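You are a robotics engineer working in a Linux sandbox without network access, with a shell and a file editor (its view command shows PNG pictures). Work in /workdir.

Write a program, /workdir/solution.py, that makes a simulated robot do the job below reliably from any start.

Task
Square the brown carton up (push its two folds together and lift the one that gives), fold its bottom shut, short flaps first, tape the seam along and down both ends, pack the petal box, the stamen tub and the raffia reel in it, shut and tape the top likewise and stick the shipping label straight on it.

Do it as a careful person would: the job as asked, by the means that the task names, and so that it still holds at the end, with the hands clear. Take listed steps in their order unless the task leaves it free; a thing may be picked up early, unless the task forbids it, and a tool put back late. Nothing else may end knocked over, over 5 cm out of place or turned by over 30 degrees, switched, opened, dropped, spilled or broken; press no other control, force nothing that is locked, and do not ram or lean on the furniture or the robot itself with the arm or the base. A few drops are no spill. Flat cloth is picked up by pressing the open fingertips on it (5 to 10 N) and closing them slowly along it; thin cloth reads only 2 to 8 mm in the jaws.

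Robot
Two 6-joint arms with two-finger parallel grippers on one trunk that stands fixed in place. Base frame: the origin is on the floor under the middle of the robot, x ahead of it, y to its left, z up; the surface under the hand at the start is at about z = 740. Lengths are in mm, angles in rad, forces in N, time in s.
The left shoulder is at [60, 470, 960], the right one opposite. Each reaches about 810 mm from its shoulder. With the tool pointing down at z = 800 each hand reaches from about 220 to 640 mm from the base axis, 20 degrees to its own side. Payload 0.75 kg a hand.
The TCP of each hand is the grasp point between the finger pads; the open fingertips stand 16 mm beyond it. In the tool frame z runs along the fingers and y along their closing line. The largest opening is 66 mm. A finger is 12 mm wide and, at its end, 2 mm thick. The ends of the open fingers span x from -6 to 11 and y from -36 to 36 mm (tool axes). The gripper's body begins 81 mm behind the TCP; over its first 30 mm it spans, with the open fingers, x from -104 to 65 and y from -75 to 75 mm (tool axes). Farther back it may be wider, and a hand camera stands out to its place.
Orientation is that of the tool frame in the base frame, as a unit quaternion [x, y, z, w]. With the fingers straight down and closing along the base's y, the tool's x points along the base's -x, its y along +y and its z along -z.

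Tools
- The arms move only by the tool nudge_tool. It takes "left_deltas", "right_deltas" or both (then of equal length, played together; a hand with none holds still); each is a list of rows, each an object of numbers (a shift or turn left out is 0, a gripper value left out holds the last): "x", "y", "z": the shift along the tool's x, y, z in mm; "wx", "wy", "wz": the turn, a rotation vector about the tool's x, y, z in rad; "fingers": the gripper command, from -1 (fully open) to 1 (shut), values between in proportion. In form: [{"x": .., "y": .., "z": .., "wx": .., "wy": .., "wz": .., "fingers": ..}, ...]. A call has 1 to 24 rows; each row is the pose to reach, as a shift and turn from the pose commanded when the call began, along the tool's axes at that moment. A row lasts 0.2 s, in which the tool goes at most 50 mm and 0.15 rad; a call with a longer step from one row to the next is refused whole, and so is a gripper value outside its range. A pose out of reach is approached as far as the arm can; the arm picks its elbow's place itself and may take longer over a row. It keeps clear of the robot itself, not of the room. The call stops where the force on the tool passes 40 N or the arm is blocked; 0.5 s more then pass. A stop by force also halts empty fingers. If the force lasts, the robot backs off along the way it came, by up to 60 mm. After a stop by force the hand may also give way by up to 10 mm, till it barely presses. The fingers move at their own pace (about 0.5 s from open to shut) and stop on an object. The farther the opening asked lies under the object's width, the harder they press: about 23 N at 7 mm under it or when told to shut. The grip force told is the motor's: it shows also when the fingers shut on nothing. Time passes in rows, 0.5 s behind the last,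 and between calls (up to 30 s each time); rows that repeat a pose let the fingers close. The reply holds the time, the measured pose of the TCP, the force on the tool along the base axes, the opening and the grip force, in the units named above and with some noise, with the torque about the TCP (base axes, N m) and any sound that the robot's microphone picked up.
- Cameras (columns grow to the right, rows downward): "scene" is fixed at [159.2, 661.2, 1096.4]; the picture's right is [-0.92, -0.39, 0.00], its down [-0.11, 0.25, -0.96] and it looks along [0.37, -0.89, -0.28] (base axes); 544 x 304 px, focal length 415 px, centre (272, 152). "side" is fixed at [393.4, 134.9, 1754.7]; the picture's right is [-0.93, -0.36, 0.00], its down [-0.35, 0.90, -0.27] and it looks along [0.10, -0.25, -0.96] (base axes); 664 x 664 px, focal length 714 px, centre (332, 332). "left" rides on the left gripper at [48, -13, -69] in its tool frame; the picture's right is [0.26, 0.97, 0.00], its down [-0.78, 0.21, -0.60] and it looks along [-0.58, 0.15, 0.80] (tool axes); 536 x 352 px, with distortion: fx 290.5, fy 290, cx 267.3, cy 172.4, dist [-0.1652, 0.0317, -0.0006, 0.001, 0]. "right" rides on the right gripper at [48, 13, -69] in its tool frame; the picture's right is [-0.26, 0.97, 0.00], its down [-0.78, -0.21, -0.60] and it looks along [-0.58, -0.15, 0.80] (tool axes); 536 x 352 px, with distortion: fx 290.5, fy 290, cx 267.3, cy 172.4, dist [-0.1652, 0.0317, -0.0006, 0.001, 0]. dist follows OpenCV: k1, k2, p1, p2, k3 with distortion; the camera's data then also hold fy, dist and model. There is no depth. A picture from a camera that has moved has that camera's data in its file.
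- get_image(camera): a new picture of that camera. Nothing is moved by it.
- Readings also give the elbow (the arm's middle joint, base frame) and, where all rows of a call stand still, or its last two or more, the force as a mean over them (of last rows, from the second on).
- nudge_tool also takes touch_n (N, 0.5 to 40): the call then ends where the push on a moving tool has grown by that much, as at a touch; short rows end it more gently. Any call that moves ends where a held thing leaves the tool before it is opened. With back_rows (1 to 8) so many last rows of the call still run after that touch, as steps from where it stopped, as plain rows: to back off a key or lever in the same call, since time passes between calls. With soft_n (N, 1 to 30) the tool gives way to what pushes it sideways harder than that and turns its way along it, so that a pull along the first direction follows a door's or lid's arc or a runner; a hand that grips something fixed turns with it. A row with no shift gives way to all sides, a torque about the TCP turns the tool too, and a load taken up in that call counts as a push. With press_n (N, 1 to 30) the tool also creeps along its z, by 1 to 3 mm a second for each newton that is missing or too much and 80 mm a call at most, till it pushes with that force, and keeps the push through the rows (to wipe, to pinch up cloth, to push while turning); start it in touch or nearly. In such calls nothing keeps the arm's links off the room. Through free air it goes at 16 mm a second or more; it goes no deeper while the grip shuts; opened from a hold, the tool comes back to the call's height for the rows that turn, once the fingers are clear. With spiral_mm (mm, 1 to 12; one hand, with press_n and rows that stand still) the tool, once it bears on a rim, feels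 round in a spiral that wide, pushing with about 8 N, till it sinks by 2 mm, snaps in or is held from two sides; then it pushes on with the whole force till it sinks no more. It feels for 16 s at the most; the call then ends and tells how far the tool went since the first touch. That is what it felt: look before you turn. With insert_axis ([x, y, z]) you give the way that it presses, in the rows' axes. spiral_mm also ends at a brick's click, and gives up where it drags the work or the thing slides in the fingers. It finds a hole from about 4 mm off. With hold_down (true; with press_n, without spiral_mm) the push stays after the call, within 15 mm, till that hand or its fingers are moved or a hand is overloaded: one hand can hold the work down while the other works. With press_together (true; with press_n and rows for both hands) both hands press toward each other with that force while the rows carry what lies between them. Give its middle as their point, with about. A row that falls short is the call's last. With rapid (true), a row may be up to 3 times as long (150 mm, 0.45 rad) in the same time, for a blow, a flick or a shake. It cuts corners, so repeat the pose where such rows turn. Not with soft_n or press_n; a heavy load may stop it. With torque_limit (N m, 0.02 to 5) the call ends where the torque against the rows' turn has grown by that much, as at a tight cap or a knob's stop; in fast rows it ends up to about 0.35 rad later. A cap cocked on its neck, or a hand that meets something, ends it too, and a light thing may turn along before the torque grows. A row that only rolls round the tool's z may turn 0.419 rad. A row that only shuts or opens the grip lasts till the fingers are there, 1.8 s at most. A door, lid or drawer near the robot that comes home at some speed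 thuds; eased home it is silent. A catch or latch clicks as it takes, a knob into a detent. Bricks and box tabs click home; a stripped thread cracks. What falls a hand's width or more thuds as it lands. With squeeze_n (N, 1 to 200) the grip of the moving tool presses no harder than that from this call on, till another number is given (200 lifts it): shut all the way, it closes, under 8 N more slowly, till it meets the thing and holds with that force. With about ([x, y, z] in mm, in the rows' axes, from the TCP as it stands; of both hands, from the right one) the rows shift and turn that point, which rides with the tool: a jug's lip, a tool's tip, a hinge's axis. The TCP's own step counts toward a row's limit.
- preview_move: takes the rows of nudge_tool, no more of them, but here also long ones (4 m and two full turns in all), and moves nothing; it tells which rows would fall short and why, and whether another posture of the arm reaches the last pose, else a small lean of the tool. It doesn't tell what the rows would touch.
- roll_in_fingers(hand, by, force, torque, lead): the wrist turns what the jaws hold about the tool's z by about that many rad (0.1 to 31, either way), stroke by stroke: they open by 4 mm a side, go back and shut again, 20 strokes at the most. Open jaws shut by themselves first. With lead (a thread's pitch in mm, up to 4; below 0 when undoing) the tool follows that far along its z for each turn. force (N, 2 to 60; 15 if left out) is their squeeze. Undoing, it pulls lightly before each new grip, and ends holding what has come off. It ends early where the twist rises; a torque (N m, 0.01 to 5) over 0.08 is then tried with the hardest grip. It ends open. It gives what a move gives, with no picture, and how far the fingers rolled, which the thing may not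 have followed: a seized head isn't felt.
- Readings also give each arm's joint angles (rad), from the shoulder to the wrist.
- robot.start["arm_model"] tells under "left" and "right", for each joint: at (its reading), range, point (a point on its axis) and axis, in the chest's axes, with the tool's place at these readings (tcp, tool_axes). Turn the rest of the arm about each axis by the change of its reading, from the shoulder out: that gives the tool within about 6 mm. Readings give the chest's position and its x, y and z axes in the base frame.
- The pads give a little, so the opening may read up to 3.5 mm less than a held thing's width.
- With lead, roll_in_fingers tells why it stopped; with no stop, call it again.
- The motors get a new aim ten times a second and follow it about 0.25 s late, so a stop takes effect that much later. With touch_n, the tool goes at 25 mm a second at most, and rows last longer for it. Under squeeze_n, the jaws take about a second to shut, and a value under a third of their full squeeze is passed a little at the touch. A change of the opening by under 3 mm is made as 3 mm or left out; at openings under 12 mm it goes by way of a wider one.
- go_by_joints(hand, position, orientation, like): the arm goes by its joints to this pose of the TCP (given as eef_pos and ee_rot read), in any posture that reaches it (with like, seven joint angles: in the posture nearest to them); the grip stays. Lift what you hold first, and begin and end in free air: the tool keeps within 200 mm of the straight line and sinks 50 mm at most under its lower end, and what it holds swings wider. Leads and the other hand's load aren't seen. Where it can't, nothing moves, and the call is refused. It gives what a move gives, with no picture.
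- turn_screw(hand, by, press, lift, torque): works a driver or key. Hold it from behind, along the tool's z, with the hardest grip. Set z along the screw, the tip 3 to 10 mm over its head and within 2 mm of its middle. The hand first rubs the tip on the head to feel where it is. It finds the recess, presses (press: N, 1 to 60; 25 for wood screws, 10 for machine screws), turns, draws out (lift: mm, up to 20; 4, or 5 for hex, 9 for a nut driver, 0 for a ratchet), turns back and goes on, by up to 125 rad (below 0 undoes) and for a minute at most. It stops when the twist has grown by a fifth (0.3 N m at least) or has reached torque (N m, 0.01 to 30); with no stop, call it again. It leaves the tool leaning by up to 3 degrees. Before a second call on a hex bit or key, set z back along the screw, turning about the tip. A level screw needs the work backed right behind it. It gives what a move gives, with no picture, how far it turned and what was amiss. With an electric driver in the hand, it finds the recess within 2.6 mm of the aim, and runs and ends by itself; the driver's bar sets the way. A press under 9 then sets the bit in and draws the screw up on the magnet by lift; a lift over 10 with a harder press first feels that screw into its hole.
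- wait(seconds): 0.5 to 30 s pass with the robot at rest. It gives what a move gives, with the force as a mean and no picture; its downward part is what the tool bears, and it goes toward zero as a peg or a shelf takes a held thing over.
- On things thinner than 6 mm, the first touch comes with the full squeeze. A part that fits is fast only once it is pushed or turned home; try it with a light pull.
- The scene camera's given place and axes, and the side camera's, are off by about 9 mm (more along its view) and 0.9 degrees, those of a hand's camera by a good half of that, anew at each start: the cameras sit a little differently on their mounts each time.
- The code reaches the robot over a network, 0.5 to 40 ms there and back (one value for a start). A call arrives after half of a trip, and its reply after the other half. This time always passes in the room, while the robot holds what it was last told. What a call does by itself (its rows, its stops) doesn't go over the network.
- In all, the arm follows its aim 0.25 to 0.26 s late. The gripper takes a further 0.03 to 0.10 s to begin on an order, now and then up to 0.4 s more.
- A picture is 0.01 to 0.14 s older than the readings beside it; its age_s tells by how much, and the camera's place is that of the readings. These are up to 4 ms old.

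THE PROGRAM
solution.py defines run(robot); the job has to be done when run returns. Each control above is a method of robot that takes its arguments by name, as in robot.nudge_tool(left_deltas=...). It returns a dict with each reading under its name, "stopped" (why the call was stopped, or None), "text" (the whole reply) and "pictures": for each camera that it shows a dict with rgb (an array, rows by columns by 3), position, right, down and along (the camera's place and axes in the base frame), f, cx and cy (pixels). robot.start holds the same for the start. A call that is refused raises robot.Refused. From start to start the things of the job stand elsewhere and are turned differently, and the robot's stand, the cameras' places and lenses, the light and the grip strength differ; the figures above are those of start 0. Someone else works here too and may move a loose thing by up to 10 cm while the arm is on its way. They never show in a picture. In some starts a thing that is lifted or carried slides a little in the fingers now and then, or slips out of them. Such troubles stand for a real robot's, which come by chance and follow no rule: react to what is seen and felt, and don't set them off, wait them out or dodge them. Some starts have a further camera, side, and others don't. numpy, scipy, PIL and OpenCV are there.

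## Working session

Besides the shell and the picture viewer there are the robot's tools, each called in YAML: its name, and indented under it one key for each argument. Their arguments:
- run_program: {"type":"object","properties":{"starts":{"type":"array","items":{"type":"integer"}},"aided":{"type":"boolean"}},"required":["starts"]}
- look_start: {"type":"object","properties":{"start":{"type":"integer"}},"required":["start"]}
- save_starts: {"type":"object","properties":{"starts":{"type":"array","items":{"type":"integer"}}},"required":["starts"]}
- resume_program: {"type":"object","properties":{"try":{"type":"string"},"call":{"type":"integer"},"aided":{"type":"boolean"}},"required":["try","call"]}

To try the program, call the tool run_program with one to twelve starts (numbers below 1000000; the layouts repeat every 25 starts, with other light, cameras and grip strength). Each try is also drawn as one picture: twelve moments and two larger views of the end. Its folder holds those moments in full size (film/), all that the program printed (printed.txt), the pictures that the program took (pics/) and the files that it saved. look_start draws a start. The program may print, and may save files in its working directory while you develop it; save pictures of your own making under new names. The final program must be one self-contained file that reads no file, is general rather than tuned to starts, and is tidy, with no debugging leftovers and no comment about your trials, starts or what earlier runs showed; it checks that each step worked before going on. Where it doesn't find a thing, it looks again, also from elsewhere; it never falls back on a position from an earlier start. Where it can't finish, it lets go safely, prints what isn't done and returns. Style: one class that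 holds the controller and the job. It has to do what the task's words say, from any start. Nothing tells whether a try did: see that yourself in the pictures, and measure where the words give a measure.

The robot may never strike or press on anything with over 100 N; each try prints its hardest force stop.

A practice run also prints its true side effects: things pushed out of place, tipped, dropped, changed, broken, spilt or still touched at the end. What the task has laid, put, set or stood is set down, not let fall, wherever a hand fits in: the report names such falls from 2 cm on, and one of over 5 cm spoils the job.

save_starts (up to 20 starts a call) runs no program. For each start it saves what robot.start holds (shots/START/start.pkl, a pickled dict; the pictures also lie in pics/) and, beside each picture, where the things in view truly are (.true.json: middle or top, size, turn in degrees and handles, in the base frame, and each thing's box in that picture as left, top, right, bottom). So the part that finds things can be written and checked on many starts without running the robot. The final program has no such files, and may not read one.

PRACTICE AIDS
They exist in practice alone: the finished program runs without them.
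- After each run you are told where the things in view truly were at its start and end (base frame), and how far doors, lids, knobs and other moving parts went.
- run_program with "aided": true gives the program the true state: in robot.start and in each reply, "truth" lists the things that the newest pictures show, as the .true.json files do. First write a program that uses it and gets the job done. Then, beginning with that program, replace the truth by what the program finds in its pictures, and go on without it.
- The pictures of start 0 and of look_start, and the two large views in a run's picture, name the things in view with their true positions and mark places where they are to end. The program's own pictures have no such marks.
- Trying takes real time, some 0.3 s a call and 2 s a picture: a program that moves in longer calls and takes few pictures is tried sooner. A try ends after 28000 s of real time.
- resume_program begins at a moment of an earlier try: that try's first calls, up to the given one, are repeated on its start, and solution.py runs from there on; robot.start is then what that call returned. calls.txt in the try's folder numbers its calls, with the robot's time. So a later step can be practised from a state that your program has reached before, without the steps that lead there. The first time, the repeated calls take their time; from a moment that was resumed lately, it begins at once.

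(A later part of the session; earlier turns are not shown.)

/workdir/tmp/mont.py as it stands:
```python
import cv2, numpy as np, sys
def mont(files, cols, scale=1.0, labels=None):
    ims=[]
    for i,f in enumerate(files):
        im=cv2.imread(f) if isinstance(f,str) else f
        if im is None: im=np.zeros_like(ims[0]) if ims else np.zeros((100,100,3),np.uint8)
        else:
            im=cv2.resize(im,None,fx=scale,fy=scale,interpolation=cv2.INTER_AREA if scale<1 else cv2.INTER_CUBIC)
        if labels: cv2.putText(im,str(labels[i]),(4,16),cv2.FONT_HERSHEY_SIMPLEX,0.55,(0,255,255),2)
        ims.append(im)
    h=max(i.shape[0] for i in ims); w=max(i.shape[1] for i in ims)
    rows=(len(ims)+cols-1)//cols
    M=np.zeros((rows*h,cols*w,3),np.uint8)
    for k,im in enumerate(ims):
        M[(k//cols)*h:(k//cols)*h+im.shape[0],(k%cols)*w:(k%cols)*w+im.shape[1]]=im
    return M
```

```bash
cd /workdir; sed -n 95,122p dev/job/b_core.py; cat dev/job/c_square.py dev/job/d_stand.py dev/job/e_close.py
```

```text
        """The joint command under which the arm comes to rest at the true angles q."""
        asked = q - self.error[hand][:6] + FRICTION_BAND * slack - droop(hand, q, self.push[hand])
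        return np.clip(asked, LOWEST + 0.003, HIGHEST - 0.003)

    def anchor(self, *hands):
        """Takes the measured pose of a hand in free air as its aim, which clears any drift."""
        for hand in hands:
            self.joints[hand] = self.read_joints(hand) + self.error[hand][:6]
            self.aim[hand] = self.pose(hand)
            self.command[hand] = forward(hand, self.order(hand, self.joints[hand], self.slack[hand]))

    def travel(self, hand, p, R, near=USUAL):
        """Goes through free air by the joints."""
        q = self.solve(hand, p, R, near)
        if q is None:
            raise RuntimeError(f'a place is out of the {hand} arm\'s reach')
        slack = np.clip((q - self.joints[hand]) / 0.004, -1, 1)
        asked = self.order(hand, q, slack)
        place, axes = forward(hand, asked)
        self.call('go_by_joints', hand=hand, position=place.tolist(), like=np.insert(asked, 2, 0).tolist(),
                  orientation=Rotation.from_matrix(axes).as_quat().tolist())
        self.joints[hand], self.aim[hand], self.command[hand], self.slack[hand] = q, (p, R), (place, axes), slack

    def stations(self, hand, state, goal, count):
        """The states of one arm, row by row, on its way to a waypoint: joint angles, or (place, axes, grip)."""
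        (p0, R0), q0 = state['aim'], state['joints']
        for k in range(1, count + 1):
            if isinstance(goal, np.ndarray):

    # ------------------------------------------------------------ squaring the carton up

    def fold_pose(self, hand, place, yaw, lean, across):
        """Shut fingers with the back of one finger's end at a place, leaning toward the carton and along its fold."""
        push, ahead = MIRROR[hand] * rz(yaw)[:, 1], rz(yaw)[:, 0]
        z = unit(push * np.tan(np.radians(lean)) + ahead * np.tan(np.radians(across)) - UP)
        R = frame(z, np.cross(rz(yaw)[:, 1], z))
        return *by_tip(place + UP * 6 * abs(R[2, 0]) - 2 * push, R), SHUT

    def square(self):
        """Pushes the two folds together and lifts them, well past square, as the creases spring back."""
        x, y, yaw, _ = self.lying
        left = rz(yaw)[:, 1]
        fold = vec(x, y, TABLE) + left * LENGTH / 2
        across = next(a for a in range(0, 50, 5) if all(
            self.solve('left', *self.fold_pose('left', fold + UP * z - 15 * left, yaw, 30, a)[:2], USUAL, 0.1) is not None for z in (0, 190)))

        def hands(front, end, back=0.0, rise=0.0):
            """The poses that hold the folds while the long wall stands at `front` degrees and the short one at `end`."""
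            opened = min((front + end - 2) / 70, 1.0)
            ramps = 30 + 8 * opened, 24 + 11 * opened
            heights = LENGTH * sin(front) + 2.7 - 6 * min(front / 20, 1), WIDTH * sin(end) + 3 - 7 * opened
            runs = 0, LENGTH * cos(front) + WIDTH * cos(end)
            return {hand: self.fold_pose(hand, fold - left * run - MIRROR[hand] * left * (CARD * sin(angle) + back) + UP * (height + rise),
                                         yaw, ramp, across * (hand == 'left'))
                    for hand, ramp, height, run, angle in zip(HANDS, ramps, heights, runs, (front, end))}

        def squeeze(force):
            self.push = {hand: MIRROR[hand] * left * force for hand in HANDS}

        for hand, pose in hands(0, 2, 12, 170).items():
            self.travel(hand, *pose[:2])
        self.move(**hands(0, 2, 12, 40))
        for rise in (0, -1, 1, 0):
            self.move(**hands(0, 2, 10, 8), step=10)
            self.settle(0.8, **hands(0, 2, 3, rise))
            force, spans = 0.0, []
            for end in (2, 2, 2, 2, 4, 6, 8, 11, 14, 18, 22):
                felt = (self.force('left') - self.force('right')) @ left / 2
                force = np.clip(force + min(0.7 * (26 - 1.4 * max(end - 11, 0) - felt), 10), 0, 35)
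                squeeze(force)
                self.move(**hands(0, end, 0, rise), step=5)
                spans.append(np.linalg.norm(np.subtract(*[p + 16 * R[:, 2] for p, R in map(self.pose, HANDS)])))
            log(np.array(spans))
            if spans[-1] < spans[3] - 3:
                break
            self.move(**hands(0, 4), step=8)
            squeeze(0)
            self.move(**hands(0, 2, 10, 2), step=8)
            self.anchor(*HANDS)
        else:
            raise RuntimeError('the carton does not open')
        for front, end, force in ((4, 24, 8), (12, 28, 5), (22, 34, 3), (30, 40, 2), (37, 48, 2), (43, 57, 2), (49, 63, 2), (54, 70, 2), (62, 80, 3)):
            squeeze(force)
            self.move(**hands(front, end), step=12)
        squeeze(0)
        for front, end in ((50, 68), (40, 58), (30, 50), (15, 61), (4, 70)):
            self.move(**hands(front, end), step=15)
        self.move(**hands(1, 74, 25), step=10)
        self.move(**hands(1, 74, 50, 130))
        self.anchor(*HANDS)

    def probe(self):
        pass

    # ------------------------------------------------------------ standing the tube on its top flaps

    def find_tube(self):
        """Measures the squared tube as it lies."""
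        x, y, yaw, _ = self.lying
        middle, _ = lying_pose(x, y, yaw, 70)
        views = [self.look_from('left', vec(280, middle[1] / 2 + 190, 1130), middle),
                 self.look_from('right', vec(270, middle[1] - 80, 1200), middle)]

        self.lying = self.measure(views, 'card', lying_solids, (x, y, yaw, 70), (30, 30, 10, 15))

    def ways_up(self):
        """Ways to take the tube by its upper bottom flap and swing it, bottom up, to the working place."""
        x, y, yaw, corner = self.lying
        start = vec(x, y, TABLE + CARD) + rz(yaw) @ vec(-HINGE[0], -WIDTH * cos(corner), WIDTH * sin(corner) + CARD / 2)
        end = vec(*self.work, TABLE + FLAP + 2 * HINGE[0]) + rz(SEAM) @ vec(0, -SIDE, 0)
        for early, first, slant in itertools.product((0, 0.25), (25, 35, 15), (20, 10, 30, 0, -8, -15, -22)):
            in_flap = frame([cos(slant), sin(slant), 0], [sin(slant), -cos(slant), 0])

            def held(moved, rise, turned, pitch):
                turn = rz(yaw + turned * (SEAM - 90 - yaw)) @ ry(pitch)
                return start + moved * (end - start) + rise * UP + turn @ vec(-58, 0, 0), turn @ in_flap

            p, R = held(0, 0, 0, 0)[0], held(0, 0, 0, first)[1]
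            yield [(p - 65 * R[:, 2] + 120 * UP, R), (p - 60 * R[:, 2], R), (p, R)] + [held(*station) for station in (
                (0, 80, 0, first), (early / 2, 130, early / 3, 42), (0.1 + early, 150, 0.05 + early, 55),
                (0.4 + early, 150, 0.35 + early, 68), (0.7 + early / 2, 120, 0.7 + early / 2, 80), (1, 50, 1, 91), (1, 12, 1, 91), (1, -2, 1, 91))]

    def stand_up(self):
        way, posture = self.easiest('right', self.ways_up())
        self.travel('left', PARK['left'], DOWN)
        self.travel('right', *way[0], posture)
        self.settle(2, right=way[1])
        self.move(right=way[2], step=12)
        self.set_grip('right', SHUT)
        self.probe()
        self.move(right=way[3:9], step=18, turn=5)
        self.anchor('right')
        self.probe()
        self.move(right=way[9:], step=8)
        self.probe()
        self.back_off('right', 70, jaws(30), 60)
        self.rim = TABLE + FLAP + 2 * HINGE[0]
        self.box = np.r_[self.work, SEAM, 74, 0, 0, 0, 0]

    def box_solids(self, box):
        """The standing carton; `box` holds its place, turn and corner, and the flaps to the right, far, left and near."""
        below = np.full(4, 0.0 if self.rim > TABLE + FLAP + HINGE[0] else 90.0)
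        return vec(*box[:2], self.rim - HINGE[0]) + carton_plates(box[3], np.r_[box[4:], below]) @ rz(box[2]).T

    def find_box(self, *hands):
        """Measures the standing carton and its upper flaps."""
        middle = vec(*self.box[:2], self.rim - 30)
        views = [self.look_from(hand, middle + place, middle) for hand in hands for place in BOX_VIEWS[hand]]
        self.box = self.measure(views, 'card', self.box_solids, self.box, (25, 25, 8, 10, 12, 12, 12, 12))

    # ------------------------------------------------------------ folding an end shut

    def on_box(self, place, R, grip=None):
        """A waypoint given in the carton's frame: from the middle of its rim, x along the seam."""
        turn = rz(self.box[2])
        return vec(*self.box[:2], self.rim) + turn @ place, turn @ R, grip

    def bear(self, hand, force):
        """Has the hand's next moves exert a force, given in the carton's frame."""
        self.push[hand] = rz(self.box[2]) @ force

    def flap_pinch(self, hand, angle, back=0.0, grip=None):
        """The pose that holds the long flap on a hand's side while it is folded in by an angle."""
        side, turn = -MIRROR[hand], rx(-MIRROR[hand] * angle)
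        along, height, tilt = self.pinch[hand]
        hinge = vec(along + side * WIDTH / 2 * cos(self.box[3]), side * (WIDTH * sin(self.box[3]) + CARD) / 2, 0)
        R = turn @ tool(0, tilt)
        return self.on_box(hinge + turn @ (height * UP) - back * R[:, 2], R, grip)

    def take_flap(self, hand, along, height, tilt):
        """Pinches the long flap on a hand's side."""
        self.pinch[hand] = along, height, tilt
        angle = self.box[LONG_FLAP[hand]]
        p, R, _ = self.flap_pinch(hand, angle, 65)
        self.travel(hand, p + (self.rim + 200 - p[2]) * UP, R)
        self.settle(2, **{hand: (p, R, jaws(44))})
        self.move(**{hand: self.flap_pinch(hand, angle)}, step=12)
        self.set_grip(hand, SHUT)

    def splay(self):
        """Bends the long flaps outward, out of the short ones' way."""
        self.take_flap('right', 10, 62, 20)
        self.take_flap('left', -70, 70, 45)
        self.probe()
        for angle in (-52, -24):
            self.move(**{hand: self.flap_pinch(hand, angle) for hand in HANDS}, step=10, turn=5)
            self.probe()
        self.box[list(LONG_FLAP.values())] = -24
        self.back_off('left', 70, jaws(30), 60)

    def crease_near_flap(self):
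        """Folds the near short flap well in, close by the flap that is held, so that it stays half down."""
        corner = vec(-END - WIDTH / 2 * cos(self.box[3]), -WIDTH / 2 * sin(self.box[3]), -CARD)

        def at(angle, radius, away=0.0):
            across = self.box[3] + (90 - self.box[3]) * np.clip((angle - 45) / 40, 0, 1)
            place = rz(across - 90) @ (vec(radius * sin(angle), 30, radius * cos(angle)) + (3 + away) * vec(-cos(angle), 0, sin(angle)))
            return self.on_box(*by_tip(corner + place, tool(-30, 48)), SHUT)

        start = self.box[7]
        p, R, _ = at(start, 66, 20)
        self.travel('left', p + 130 * UP, R)
        self.settle(2, left=(p, R, SHUT))
        for angle in (start + 15, 35, 55, 75, 95, 115):
            self.bear('left', (1 + angle / 35) * vec(cos(angle), 0, -sin(angle)))
            self.move(left=at(angle, 66 - angle / 15), step=8)
            self.probe()
        self.push['left'] = np.zeros(3)
        self.move(left=[at(80, 60), at(40, 62), (at(0, 66, 25)[0] + 120 * UP, None)], step=20)
        self.anchor('left')
        self.box[7] = 58

    def press_short_flaps(self):
        """One open hand draws the far flap over with one finger and bears on the near one with the other's back."""
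        def at(x, y, z, lean):
            return self.on_box(*by_tip(vec(x, y, z), rx(22) @ ry(-lean) @ DOWN @ rz(-90), -35), OPEN)

        outside = END - FLAP * sin(self.box[5]) + 20
        self.travel('right', *at(outside, 55, 190, 35)[:2])
        self.settle(2, right=at(outside, 55, 62, 35))
        for angle, y, lean in ((10, 55, 35), (30, 55, 35), (50, 48, 35), (65, 30, 32), (80, 8, 28), (93, -3, 25)):
            self.bear('right', (1 + angle / 35) * vec(-cos(angle), 0, -sin(angle) * (1 + (angle > 55))))
            self.move(right=at(END - 68 * sin(angle) + 2 * cos(angle), y, 68 * cos(angle) - 2, lean), step=8)
            self.probe()

    def square_frame(self):
        """Sets the carton's frame to where it will be once it has come square behind the left wall."""
        corner = self.box[3]
        self.box[:2] += (rz(self.box[2]) @ vec(cos(corner), sin(corner) - 1, 0))[:2] * WIDTH / 2
        self.box[3] = 90

    def fold_shut(self):
        """Folds the short flaps and then the long ones; the left hand ends holding the seam down."""
        self.splay()
        self.crease_near_flap()
        self.find_box('left')
        self.probe()
        self.take_flap('left', -90, 60, 70)
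        self.probe()
        self.back_off('right', 70, jaws(30), 80)
        self.square_frame()
        self.press_short_flaps()
        for angle in (0, 15, 30, 40):
            self.bear('left', vec(0, 0, -4))
            self.move(left=self.flap_pinch('left', angle), step=8, turn=4)
            self.probe()
        self.back_off('right', 0, None, 170)
        self.probe()
```

```bash
cd /workdir; cat dev/wrap.py dev/f3.py dev/f4.py dev/f5.py dev/clear.py dev/v.py dev/b.sh; cat tmp/t1.py; tail -40 runs/062_start9/out.txt
```

```text
# ======================================================== dev wrapper (not in the final program)
import pickle, builtins, traceback, os, time
np.set_printoptions(precision=1, suppress=True, linewidth=170)
def log(*a):
    with open('out.txt','a') as f: builtins.print(*a,file=f)
def I(v): return ','.join(str(int(round(x))) for x in np.ravel(v))
class Dev(CartonPacker):
    verbose=False
    def __init__(s,robot):
        s.n=0; s.truth={}; s.note(robot.start); CartonPacker.__init__(s,robot)
    def note(s,r):
        for t in r.get('truth',[]): s.truth[t['name']]=t; t['n']=s.n
    def save(s):
        d={k:v for k,v in s.__dict__.items() if k not in('robot','reading')}; d['reading']={k:v for k,v in s.reading.items() if k!='pictures'}
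        pickle.dump(d,open(f'state{s.n}.pkl','wb'))
    def call(s,name,**kw):
        r=CartonPacker.call(s,name,**kw); s.n+=1; s.note(r)
        extra=[l for l in r['text'].split('\n') if l and not l.startswith(('left_','right_','chest','time_s','stops so far','taken')) and 'allow a turn' not in l]
        if extra: log('  TEXT',s.n,[l[:150] for l in extra])
        return r
    def show(s,hands=HANDS,more=''):
        o=f'[{s.n}]'
        for h in hands:
            p,R=s.pose(h); o+=f" {h[0]} p={I(p)} e={I(p-s.aim[h][0])} F={I(s.force(h))}"+(f" w={s.opening(h):.1f}" if s.reading[h+'_gripper_force']>1 and s.opening(h)>0.5 else '')
        log(o,more)
    def move(s,left=None,right=None,**kw):
        ok=CartonPacker.move(s,left,right,**kw); s.save()
        if s.verbose or not ok: s.show([h for h,w in zip(HANDS,(left,right)) if w is not None])
        return ok
    def travel(s,*a,**k):
        CartonPacker.travel(s,*a,**k); s.save()
    def view(s,hand):
        v=CartonPacker.view(s,hand); v['n']=s.n; s.save()
        pickle.dump(dict(reading=s.reading,error=s.error,tone=s.table_tone,truth=s.truth),open(f'view{s.n}.pkl','wb'))
        return v
    def look(s,cam,name=None):
        pic=s.call('get_image',camera=cam)['pictures'][cam]; s.save()
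        if name: cv2.imwrite(f'{name}.png',pic['rgb'][:,:,::-1])
    def angles(s):
        T={k[13:]:t for k,t in s.truth.items() if k.startswith('brown carton') and t.get('n',0)>=s.n-2}
        g=lambda n:(f"{T[n]['now']:.0f}" if n in T else '?')
        w=[T[k]['now'] if k!='back wall' else 180-T[k]['now'] for k in('left wall','right wall','back wall') if k in T]
        t=T.get('')
        return ' '.join(['w',I(w[:1]),'B',*[g(k+' bottom flap') for k in ('front','back','left','right')],'T',*[g(k+' top flap') for k in ('front','back','left','right')],f"({I(t['centre'])} {t['yaw']:.0f} {t['tilt']})" if t else ''])
def resume(robot,run,n):
    import glob
    d=Dev.__new__(Dev); d.__dict__.update(pickle.load(open(glob.glob(f'/workdir/runs/{run}*/state{n}.pkl')[0],'rb'))); d.robot=robot
    return d
def run(robot):
    try: main(robot)
    except Exception as e: log('TRACE',repr(e),*[f'\n   {f.name}: {f.line[:110]}' for f in traceback.extract_tb(e.__traceback__)[1:] if f.name not in('move','rows','stations','call','travel')][-4:])
def _probe(s,name=None,cam='side'):
    s.look(cam if cam in s.cams else 'scene',name or f'p{s.n}'); s.show(HANDS,s.angles())
Dev.probe=_probe; Dev.cams=('scene','side')
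def main(robot):
    d=resume(robot,'050_start9',55); first=True; rng=np.random.default_rng(0); d.look('scene')
    for k in range(44):
        zl,zr,tl,tr,N,ac=rng.uniform([1.5,6,30,22,16,0],[4.5,12,48,40,29,20])
        t=d.truth['brown carton back wall']; yaw=heading(t['axis'])+180; left=rz(yaw)[:,1]; w0=180-t['now']
        c=vec(t['centre'][0]+2.2,t['centre'][1]+2.8,740)+left*170
        def H(back,rise=0,lift=0): return dict(left=d.fold_pose('left',c+left*(120+back)+UP*(zl+rise),yaw,tl,ac),right=d.fold_pose('right',c-left*(290+back)+UP*(zr+rise+lift),yaw,tr,0))
        if first:
            for h,p in H(10,170).items(): d.travel(h,*p[:2])
            d.move(**H(10,30)); first=False
        d.move(**H(10,6),step=10); d.settle(1.2,**H(3))
        def state():
            P={h:(d.pose(h)[0]+d.pose(h)[1]@vec(0,0,16)-c)@rz(yaw) for h in HANDS}; P['left'][2]-=6*abs(d.pose('left')[1][2,0]); return P,(d.force('left')-d.force('right'))@left/2
        f=0
        def go(lift):
            d.push={h:MIRROR[h]*left*f for h in HANDS}; d.move(**H(0,0,lift),step=5)
        for i,lift in enumerate((0,0,0,0,6,12,19)):
            f=min(f+min((N-state()[1])*0.7,9),36); go(lift)
            if i==1: P0,_=state()
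        P,F=state(); d.look('scene'); w=180-d.truth['brown carton back wall']['now']
        log(f"{'OK ' if w>4 else '-- '} zl {P0['left'][2]:.1f} zr {P0['right'][2]:.1f} tl {tl:.0f} tr {tr:.0f} ac {ac:.0f} N {F:.0f} | zl {P['left'][2]:.1f} D {np.linalg.norm(P['left']-P['right']):.1f} w {w0:.1f} {w:.1f}")
        go(3); f=0; d.push={h:np.zeros(3) for h in HANDS}; d.move(**H(12,1),step=5); d.anchor(*HANDS); d.look('scene')
def main(robot):
    d=resume(robot,'054_start9',126); d.work=vec(420,-140); d.pinch={}
    d.find_tube(); d.stand_up(); d.find_box(*HANDS); d.probe()
    d.fold_shut()
def main(robot):
    d=resume(robot,'059_start9',98); left=rz(-13.3)[:,1]; p=d.aim['right'][0]
    for v in ((40,15),(80,25),(130,30),(190,30)):
        d.move(right=(p-left*v[0]+UP*v[1],None),step=10); d.probe()
exec(open('/workdir/dev/off.py').read())
from scipy.spatial import cKDTree
def blk(lo,hi): return (vec(*lo)+vec(*hi))/2+CUBE*(vec(*hi)-vec(*lo))
def cloud(V,sp=5):
    n=[max(2,int(np.linalg.norm(V[k]-V[0])/sp)+1) for k in (4,2,1)]
    g=np.stack(np.meshgrid(*[np.linspace(0,1,k) for k in n],indexing='ij'),-1).reshape(-1,3); g=g[((g==0)|(g==1)).any(1)]
    w=np.prod(np.where(CUBE[None]>0,g[:,None],1-g[:,None]),2); return w@V
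_c={}
def parts(hand,w):
    if (hand,w) not in _c:
        P={}
        for s,n in((-1,'f-'),(1,'f+')):
            P[n]=cloud(np.array([[(-6,6)[i] if k else(-22,14)[i],s*(w/2+j*(2 if k else 30)),16 if k else -75] for i in(0,1) for j in(0,1) for k in(0,1)],float),3)
        y=CAMERA_PLACE[hand][1]
        P['rail']=cloud(blk((-25,-75,-105),(20,75,-79))); P['brk']=cloud(blk((-104,-21,-125),(-25,21,-81))); P['cam']=cloud(blk((30,y-18,-98),(65,y+18,-62)))
        P['wrist']=cloud(blk((-28,-30,-225),(28,30,-105)),8); _c[hand,w]=P
    return _c[hand,w]
def world(hand,p,R,w,q=None):
    P={k:p+v@R.T for k,v in parts(hand,w).items()}
    if q is not None:
        pts=chain(hand,q)[2]; a=frame(pts[3]-pts[2],UP+0.01); P['fore']=pts[2]+cloud(blk((-25,-28,0),(25,28,300)),10)@a.T
    return P
def sdf(pts,V):
    E=np.array([V[4]-V[0],V[2]-V[0],V[1]-V[0]]); L=np.linalg.norm(E,axis=1); d=np.abs((pts-V.mean(0))@np.linalg.inv(E))*L-L/2
    return np.linalg.norm(np.maximum(d,0),axis=1)+np.minimum(d.max(1),0)
NAMES=['Wr','Lr','lr','Wf','Sf','sf','Wl','Ll','ll','Wn','Sn','sn']
def gaps(P,solids,names=NAMES,lim=15):
    o=[]
    for k,v in P.items():
        for n,V in zip(names,solids):
            g=sdf(v,V).min()
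            if g<lim: o.append(f'{k}/{n}:{g:.0f}')
    return ' '.join(o)
def between(P,Q):
    return min((cKDTree(b).query(a)[0].min().round(),k,l) for k,a in P.items() for l,b in Q.items())
def reach(hand,p,R,near=USUAL):
    q=inverse(hand,p,R,near); D=np.linalg.norm(p-HAND_LENGTH*R[:,2]-SHOULDER[hand])
    return q,f'D{D:.0f} '+('--' if q is None else 'q'+I(np.degrees(q[1:]))+('' if ((q>LOWEST+.08)&(q<HIGHEST-.08)).all() else '!!'))
#!/usr/bin/env python3
"""v.py [run] pattern cols scale : montage of saved pictures of the last run"""
import sys,glob,os,re; sys.path.insert(0,'/workdir/tmp')
from mont import *
a=sys.argv[1:]
run=a.pop(0) if a[0].startswith('runs/') else sorted(glob.glob('/workdir/runs/*'),key=os.path.getmtime)[-1]
fs=[]
for pat in a[0].split(','):
    fs+=sorted(glob.glob(f'{run}/{pat}.png'),key=lambda f:[int(x) if x.isdigit() else x for x in re.split(r'(\d+)',f)])
g=float(a[3]) if len(a)>3 else 0.75
ims=[(255*(cv2.imread(f)/255.)**g).astype(np.uint8) for f in fs]
ims=[cv2.resize(i,None,fx=352/i.shape[0],fy=352/i.shape[0],interpolation=cv2.INTER_AREA) if i.shape[0]>400 and len(set(j.shape for j in ims))>1 else i for i in ims]
cv2.imwrite('/workdir/tmp/a.png',mont(ims,int(a[1]),float(a[2]),[os.path.basename(f)[:-4] for f in fs]))
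print(run,len(fs))

if os.path.exists(run+'/out.txt') and not os.environ.get('Q'): print(open(run+'/out.txt').read())
#!/bin/bash
cd /workdir; cat dev/job/[a-y]_*.py dev/wrap.py "$@" > solution.py
exec(open('/workdir/dev/clear.py').read())
for cx,cy,psi,top in((430,-140,-20,927),(490,-140,-20,841)):
    B=rz(psi); O=vec(cx,cy,top); W=lambda p,R:(O+B@p,B@R)
    def box(Lr,Sf,Ll,Sn): return O-UP*50.7+carton_plates(90,[Lr,Sf,Ll,Sn,0,0,0,0])@B.T
    def pinch(a,tilt=70): return W(vec(-100,86.85,0)+rx(a)@vec(0,0,62),rx(a)@tool(0,tilt))
    def both(x,y,z,tau,lam):
        R=rx(lam)@ry(-tau)@DOWN@rz(-90); s=np.sign(R[0,1]); return W(*by_tip(vec(x,y,z),R,35*s))
    print(cx,top)
    for a,fl,r,w in[(-8,(-10,0,-8,0),W(*by_tip(vec(-137,-20,60),tool(0,10))),0),(-8,(-10,0,-8,105),W(*by_tip(vec(-68,-5,-17),tool(0,10))),0),
        (-8,(-10,0,-8,55),both(145,30,66,35,20),66),(-8,(-10,55,-8,55),both(66,20,38,35,20),66),(-8,(-10,90,-8,93),both(52,5,-2,25,20),66),(20,(-10,90,20,93),both(52,5,-2,25,20),66),(40,(-10,90,40,93),both(52,5,-2,25,20),66)]:
        l=pinch(a); ql,tl=reach('left',*l); qr,tr=reach('right',*r); P=world('left',*l,4,ql); Q=world('right',*r,w,qr); S=box(*fl)
        print(fl,tl,tr,between(P,Q),'\n    L',gaps(P,S),'| R',gaps(Q,S))
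  seen card [439.1 -28.1 -14.   65.8] [0.6 0.5 0.3 0.2] 102 55
[140] l p=299,332,1110 e=-1,2,0 F=3,-2,1 r p=318,-67,902 e=1,2,1 F=-2,-5,2 w=3.5 w 31 B 0 -15 0 -0 T 3 0 0 1 (445,36,768 -110 13)
[143] l p=298,333,1110 e=-2,3,0 F=2,-2,0 r p=390,-220,1032 e=0,0,0 F=5,7,1 w=2.6 w 72 B 0 -6 0 -0 T ? 0 -1 1 (480,-89,895 161 85)
[145] l p=298,333,1110 e=-2,3,0 F=2,-1,0 r p=393,-222,995 e=3,0,12 F=-2,3,15 w=2.6 w 74 B 0 -3 0 -0 T ? 0 -1 1 (490,-83,876 161 90)
  seen card [ 442.7 -150.6  -19.8   74.    -1.6    3.     0.8    0.5] [0.4 0.4 0.2 0.3 0.3 0.5 0.4 0.4] 357 132
[160] l p=434,109,1126 e=0,1,3 F=-5,3,-3 r p=452,-386,1114 e=0,0,2 F=1,0,2 w 74 B 0 -3 0 -0 T ? 0 -1 ? (490,-83,876 161 90)
[170] l p=429,-57,1003 e=2,0,6 F=-5,10,0 w=2.6 r p=403,-228,989 e=2,-1,0 F=0,2,8 w=2.6 w 74 B -2 -3 0 -0 T 1 1 ? 1 (490,-85,876 160 90)
  TEXT 171 ["left hand out of reach, approached as far as the arm can: row 10 (row 10: the arm can't take that pose from this posture; short by 8.0 mm and 0.052 ra"]
[171] l p=444,-12,984 e=0,0,0 F=5,-6,0 w=2.6 r p=389,-266,972 e=0,0,0 F=5,6,2 w=3.2 
[172] l p=444,-12,984 e=0,0,0 F=5,-6,0 w=2.6 r p=389,-266,972 e=0,0,0 F=5,6,2 w=3.2 w 74 B -41 -43 0 -0 T 0 1 ? 1 (489,-86,876 160 90)
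[174] l p=437,-27,996 e=0,2,5 F=-3,6,0 w=2.6 r p=393,-251,985 e=0,-2,1 F=-3,-3,0 w=2.6 w 74 B -26 -26 0 -0 T 0 1 ? 1 (487,-85,876 160 90)
[180] l p=305,-150,999 e=5,3,1 F=-4,12,-2 r p=393,-250,984 e=-1,-1,0 F=-2,-3,1 w=2.6 w 56 B -18 -25 0 6 T ? 1 -1 1 (526,-124,877 160 90)
[182] l p=323,-161,989 e=7,4,1 F=-3,14,-1 r p=393,-249,985 e=0,-1,1 F=-4,-3,2 w=2.6 w 35 B -18 -24 0 7 T 0 -0 -1 1 (552,-179,878 160 91)
[184] l p=336,-164,971 e=8,6,-2 F=-4,13,-1 r p=393,-249,985 e=0,-1,1 F=-2,-3,2 w=2.6 w 27 B -18 -24 0 6 T 0 -0 ? 1 (557,-203,877 160 91)
[186] l p=341,-160,949 e=5,5,-4 F=1,-1,3 r p=393,-249,985 e=0,-1,1 F=-3,-3,3 w=2.6 w 27 B -18 -24 0 3 T 0 -0 ? 1 (557,-203,877 160 91)
[188] l p=339,-157,926 e=2,4,-6 F=0,-1,4 r p=393,-249,985 e=0,-1,1 F=-2,-3,3 w=2.6 w 29 B -18 -24 0 1 T 0 1 ? 0 (556,-197,877 160 90)
[190] l p=329,-157,905 e=-3,3,-7 F=0,0,1 r p=393,-249,985 e=0,-1,1 F=-3,-2,2 w=2.6 w 30 B -18 -24 0 1 T 0 1 ? 0 (555,-192,877 160 90)
  seen card [ 454.7 -166.2  -20.    59.9  -21.9   -0.9  -20.4   59.1] [ 0.5  0.5  0.3  0.4  1.2  0.9  0.8 11.7] 158 75
[199] l p=464,108,1115 e=0,1,4 F=4,-2,4 r p=394,-249,985 e=0,-1,1 F=-2,0,2 w=2.6 w 60 B -18 -22 0 1 T ? -0 -1 0 (517,-110,883 160 92)
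[206] l p=444,-62,985 e=0,-2,1 F=-5,5,2 w=2.6 r p=394,-249,985 e=1,-1,1 F=-1,0,2 w=2.6 w 58 B -22 -25 0 1 T 0 2 ? 0 (526,-121,877 159 90)
[213] l p=447,-60,985 e=3,-1,1 F=-3,4,2 w=2.6 r p=583,-164,981 e=3,-2,-5 F=11,5,0 w=66.1 w 58 B -21 -19 10 1 T 0 ? -1 0 (529,-120,877 159 90)
[215] l p=446,-61,985 e=2,-2,1 F=-3,4,2 w=2.6 r p=562,-158,976 e=3,-3,-2 F=14,5,2 w=66.1 w 58 B -21 -19 22 1 T -0 ? -1 0 (527,-122,877 158 90)
[217] l p=445,-62,985 e=2,-2,1 F=-4,3,2 w=2.6 r p=543,-159,965 e=3,-3,2 F=12,4,4 w=66.1 w 58 B -21 -19 36 1 T -0 ? -1 0 (526,-123,876 158 90)
[219] l p=443,-63,985 e=0,-4,1 F=-5,3,1 w=2.6 r p=530,-174,959 e=7,-5,9 F=12,5,8 w=66.1 w 58 B -21 -19 38 1 T -1 ? -1 0 (524,-125,876 157 90)
[221] l p=442,-64,984 e=-1,-4,0 F=-5,4,2 w=2.6 r p=519,-192,951 e=9,-3,16 F=13,5,11 w 59 B -22 -19 38 1 T -2 4 -1 0 (523,-126,876 157 90)
[223] l p=442,-64,984 e=-1,-5,0 F=-5,3,2 w=2.6 r p=515,-202,946 e=10,-2,24 F=12,5,15 w 59 B -22 -21 39 1 T -2 4 -1 ? (522,-126,876 157 90)
[225] l p=429,-83,993 e=-7,-4,6 F=-8,13,4 w=6.4 r p=516,-206,946 e=12,-6,24 F=11,-1,15 w 58 B -21 -19 38 1 T 1 5 -1 ? (512,-131,881 163 92)
[227] l p=421,-101,999 e=-10,-7,13 F=-9,12,5 w=10.7 r p=517,-209,946 e=13,-10,24 F=11,-2,16 w=66.1 w 57 B -19 -19 35 2 T 1 6 -1 ? (504,-137,884 168 93)
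  TEXT 228 ['stopped in row 4 (left hand): the arm was blocked; the commanded pose is now the measured one']
[228] l p=413,-116,999 e=0,0,0 F=-1,-4,2 w=10.7 
[229] l p=413,-116,999 e=0,0,0 F=-1,-4,2 w=10.7 r p=519,-211,948 e=15,-11,27 F=2,1,2 w 54 B -11 -19 21 11 T 1 -1 -1 ? (502,-136,887 171 94)
  TEXT 230 ['stopped in row 6 (left hand): the arm was blocked; the commanded pose is now the measured one']
[230] l p=413,-123,1001 e=0,0,0 F=2,-14,3 w=13.6 
[231] l p=413,-123,1001 e=0,0,0 F=2,-14,3 w=13.6 r p=522,-215,948 e=18,-16,27 F=2,1,2 w 52 B -10 -19 18 14 T 1 -5 -1 ? (508,-137,893 171 97)
[233] l p=413,-123,1003 e=0,0,2 F=2,-12,2 w=11.3 r p=514,-217,1115 e=0,0,0 F=-1,0,-4 w 52 B -8 -19 15 15 T 1 -5 -1 -1 (507,-134,894 171 98)
```

```bash
cd /workdir; Q=1 python3 dev/v.py runs/062_start9 'p171,p173,p179,p181,p183,p185' 3 0.75
```

```text
runs/062_start9 6
```

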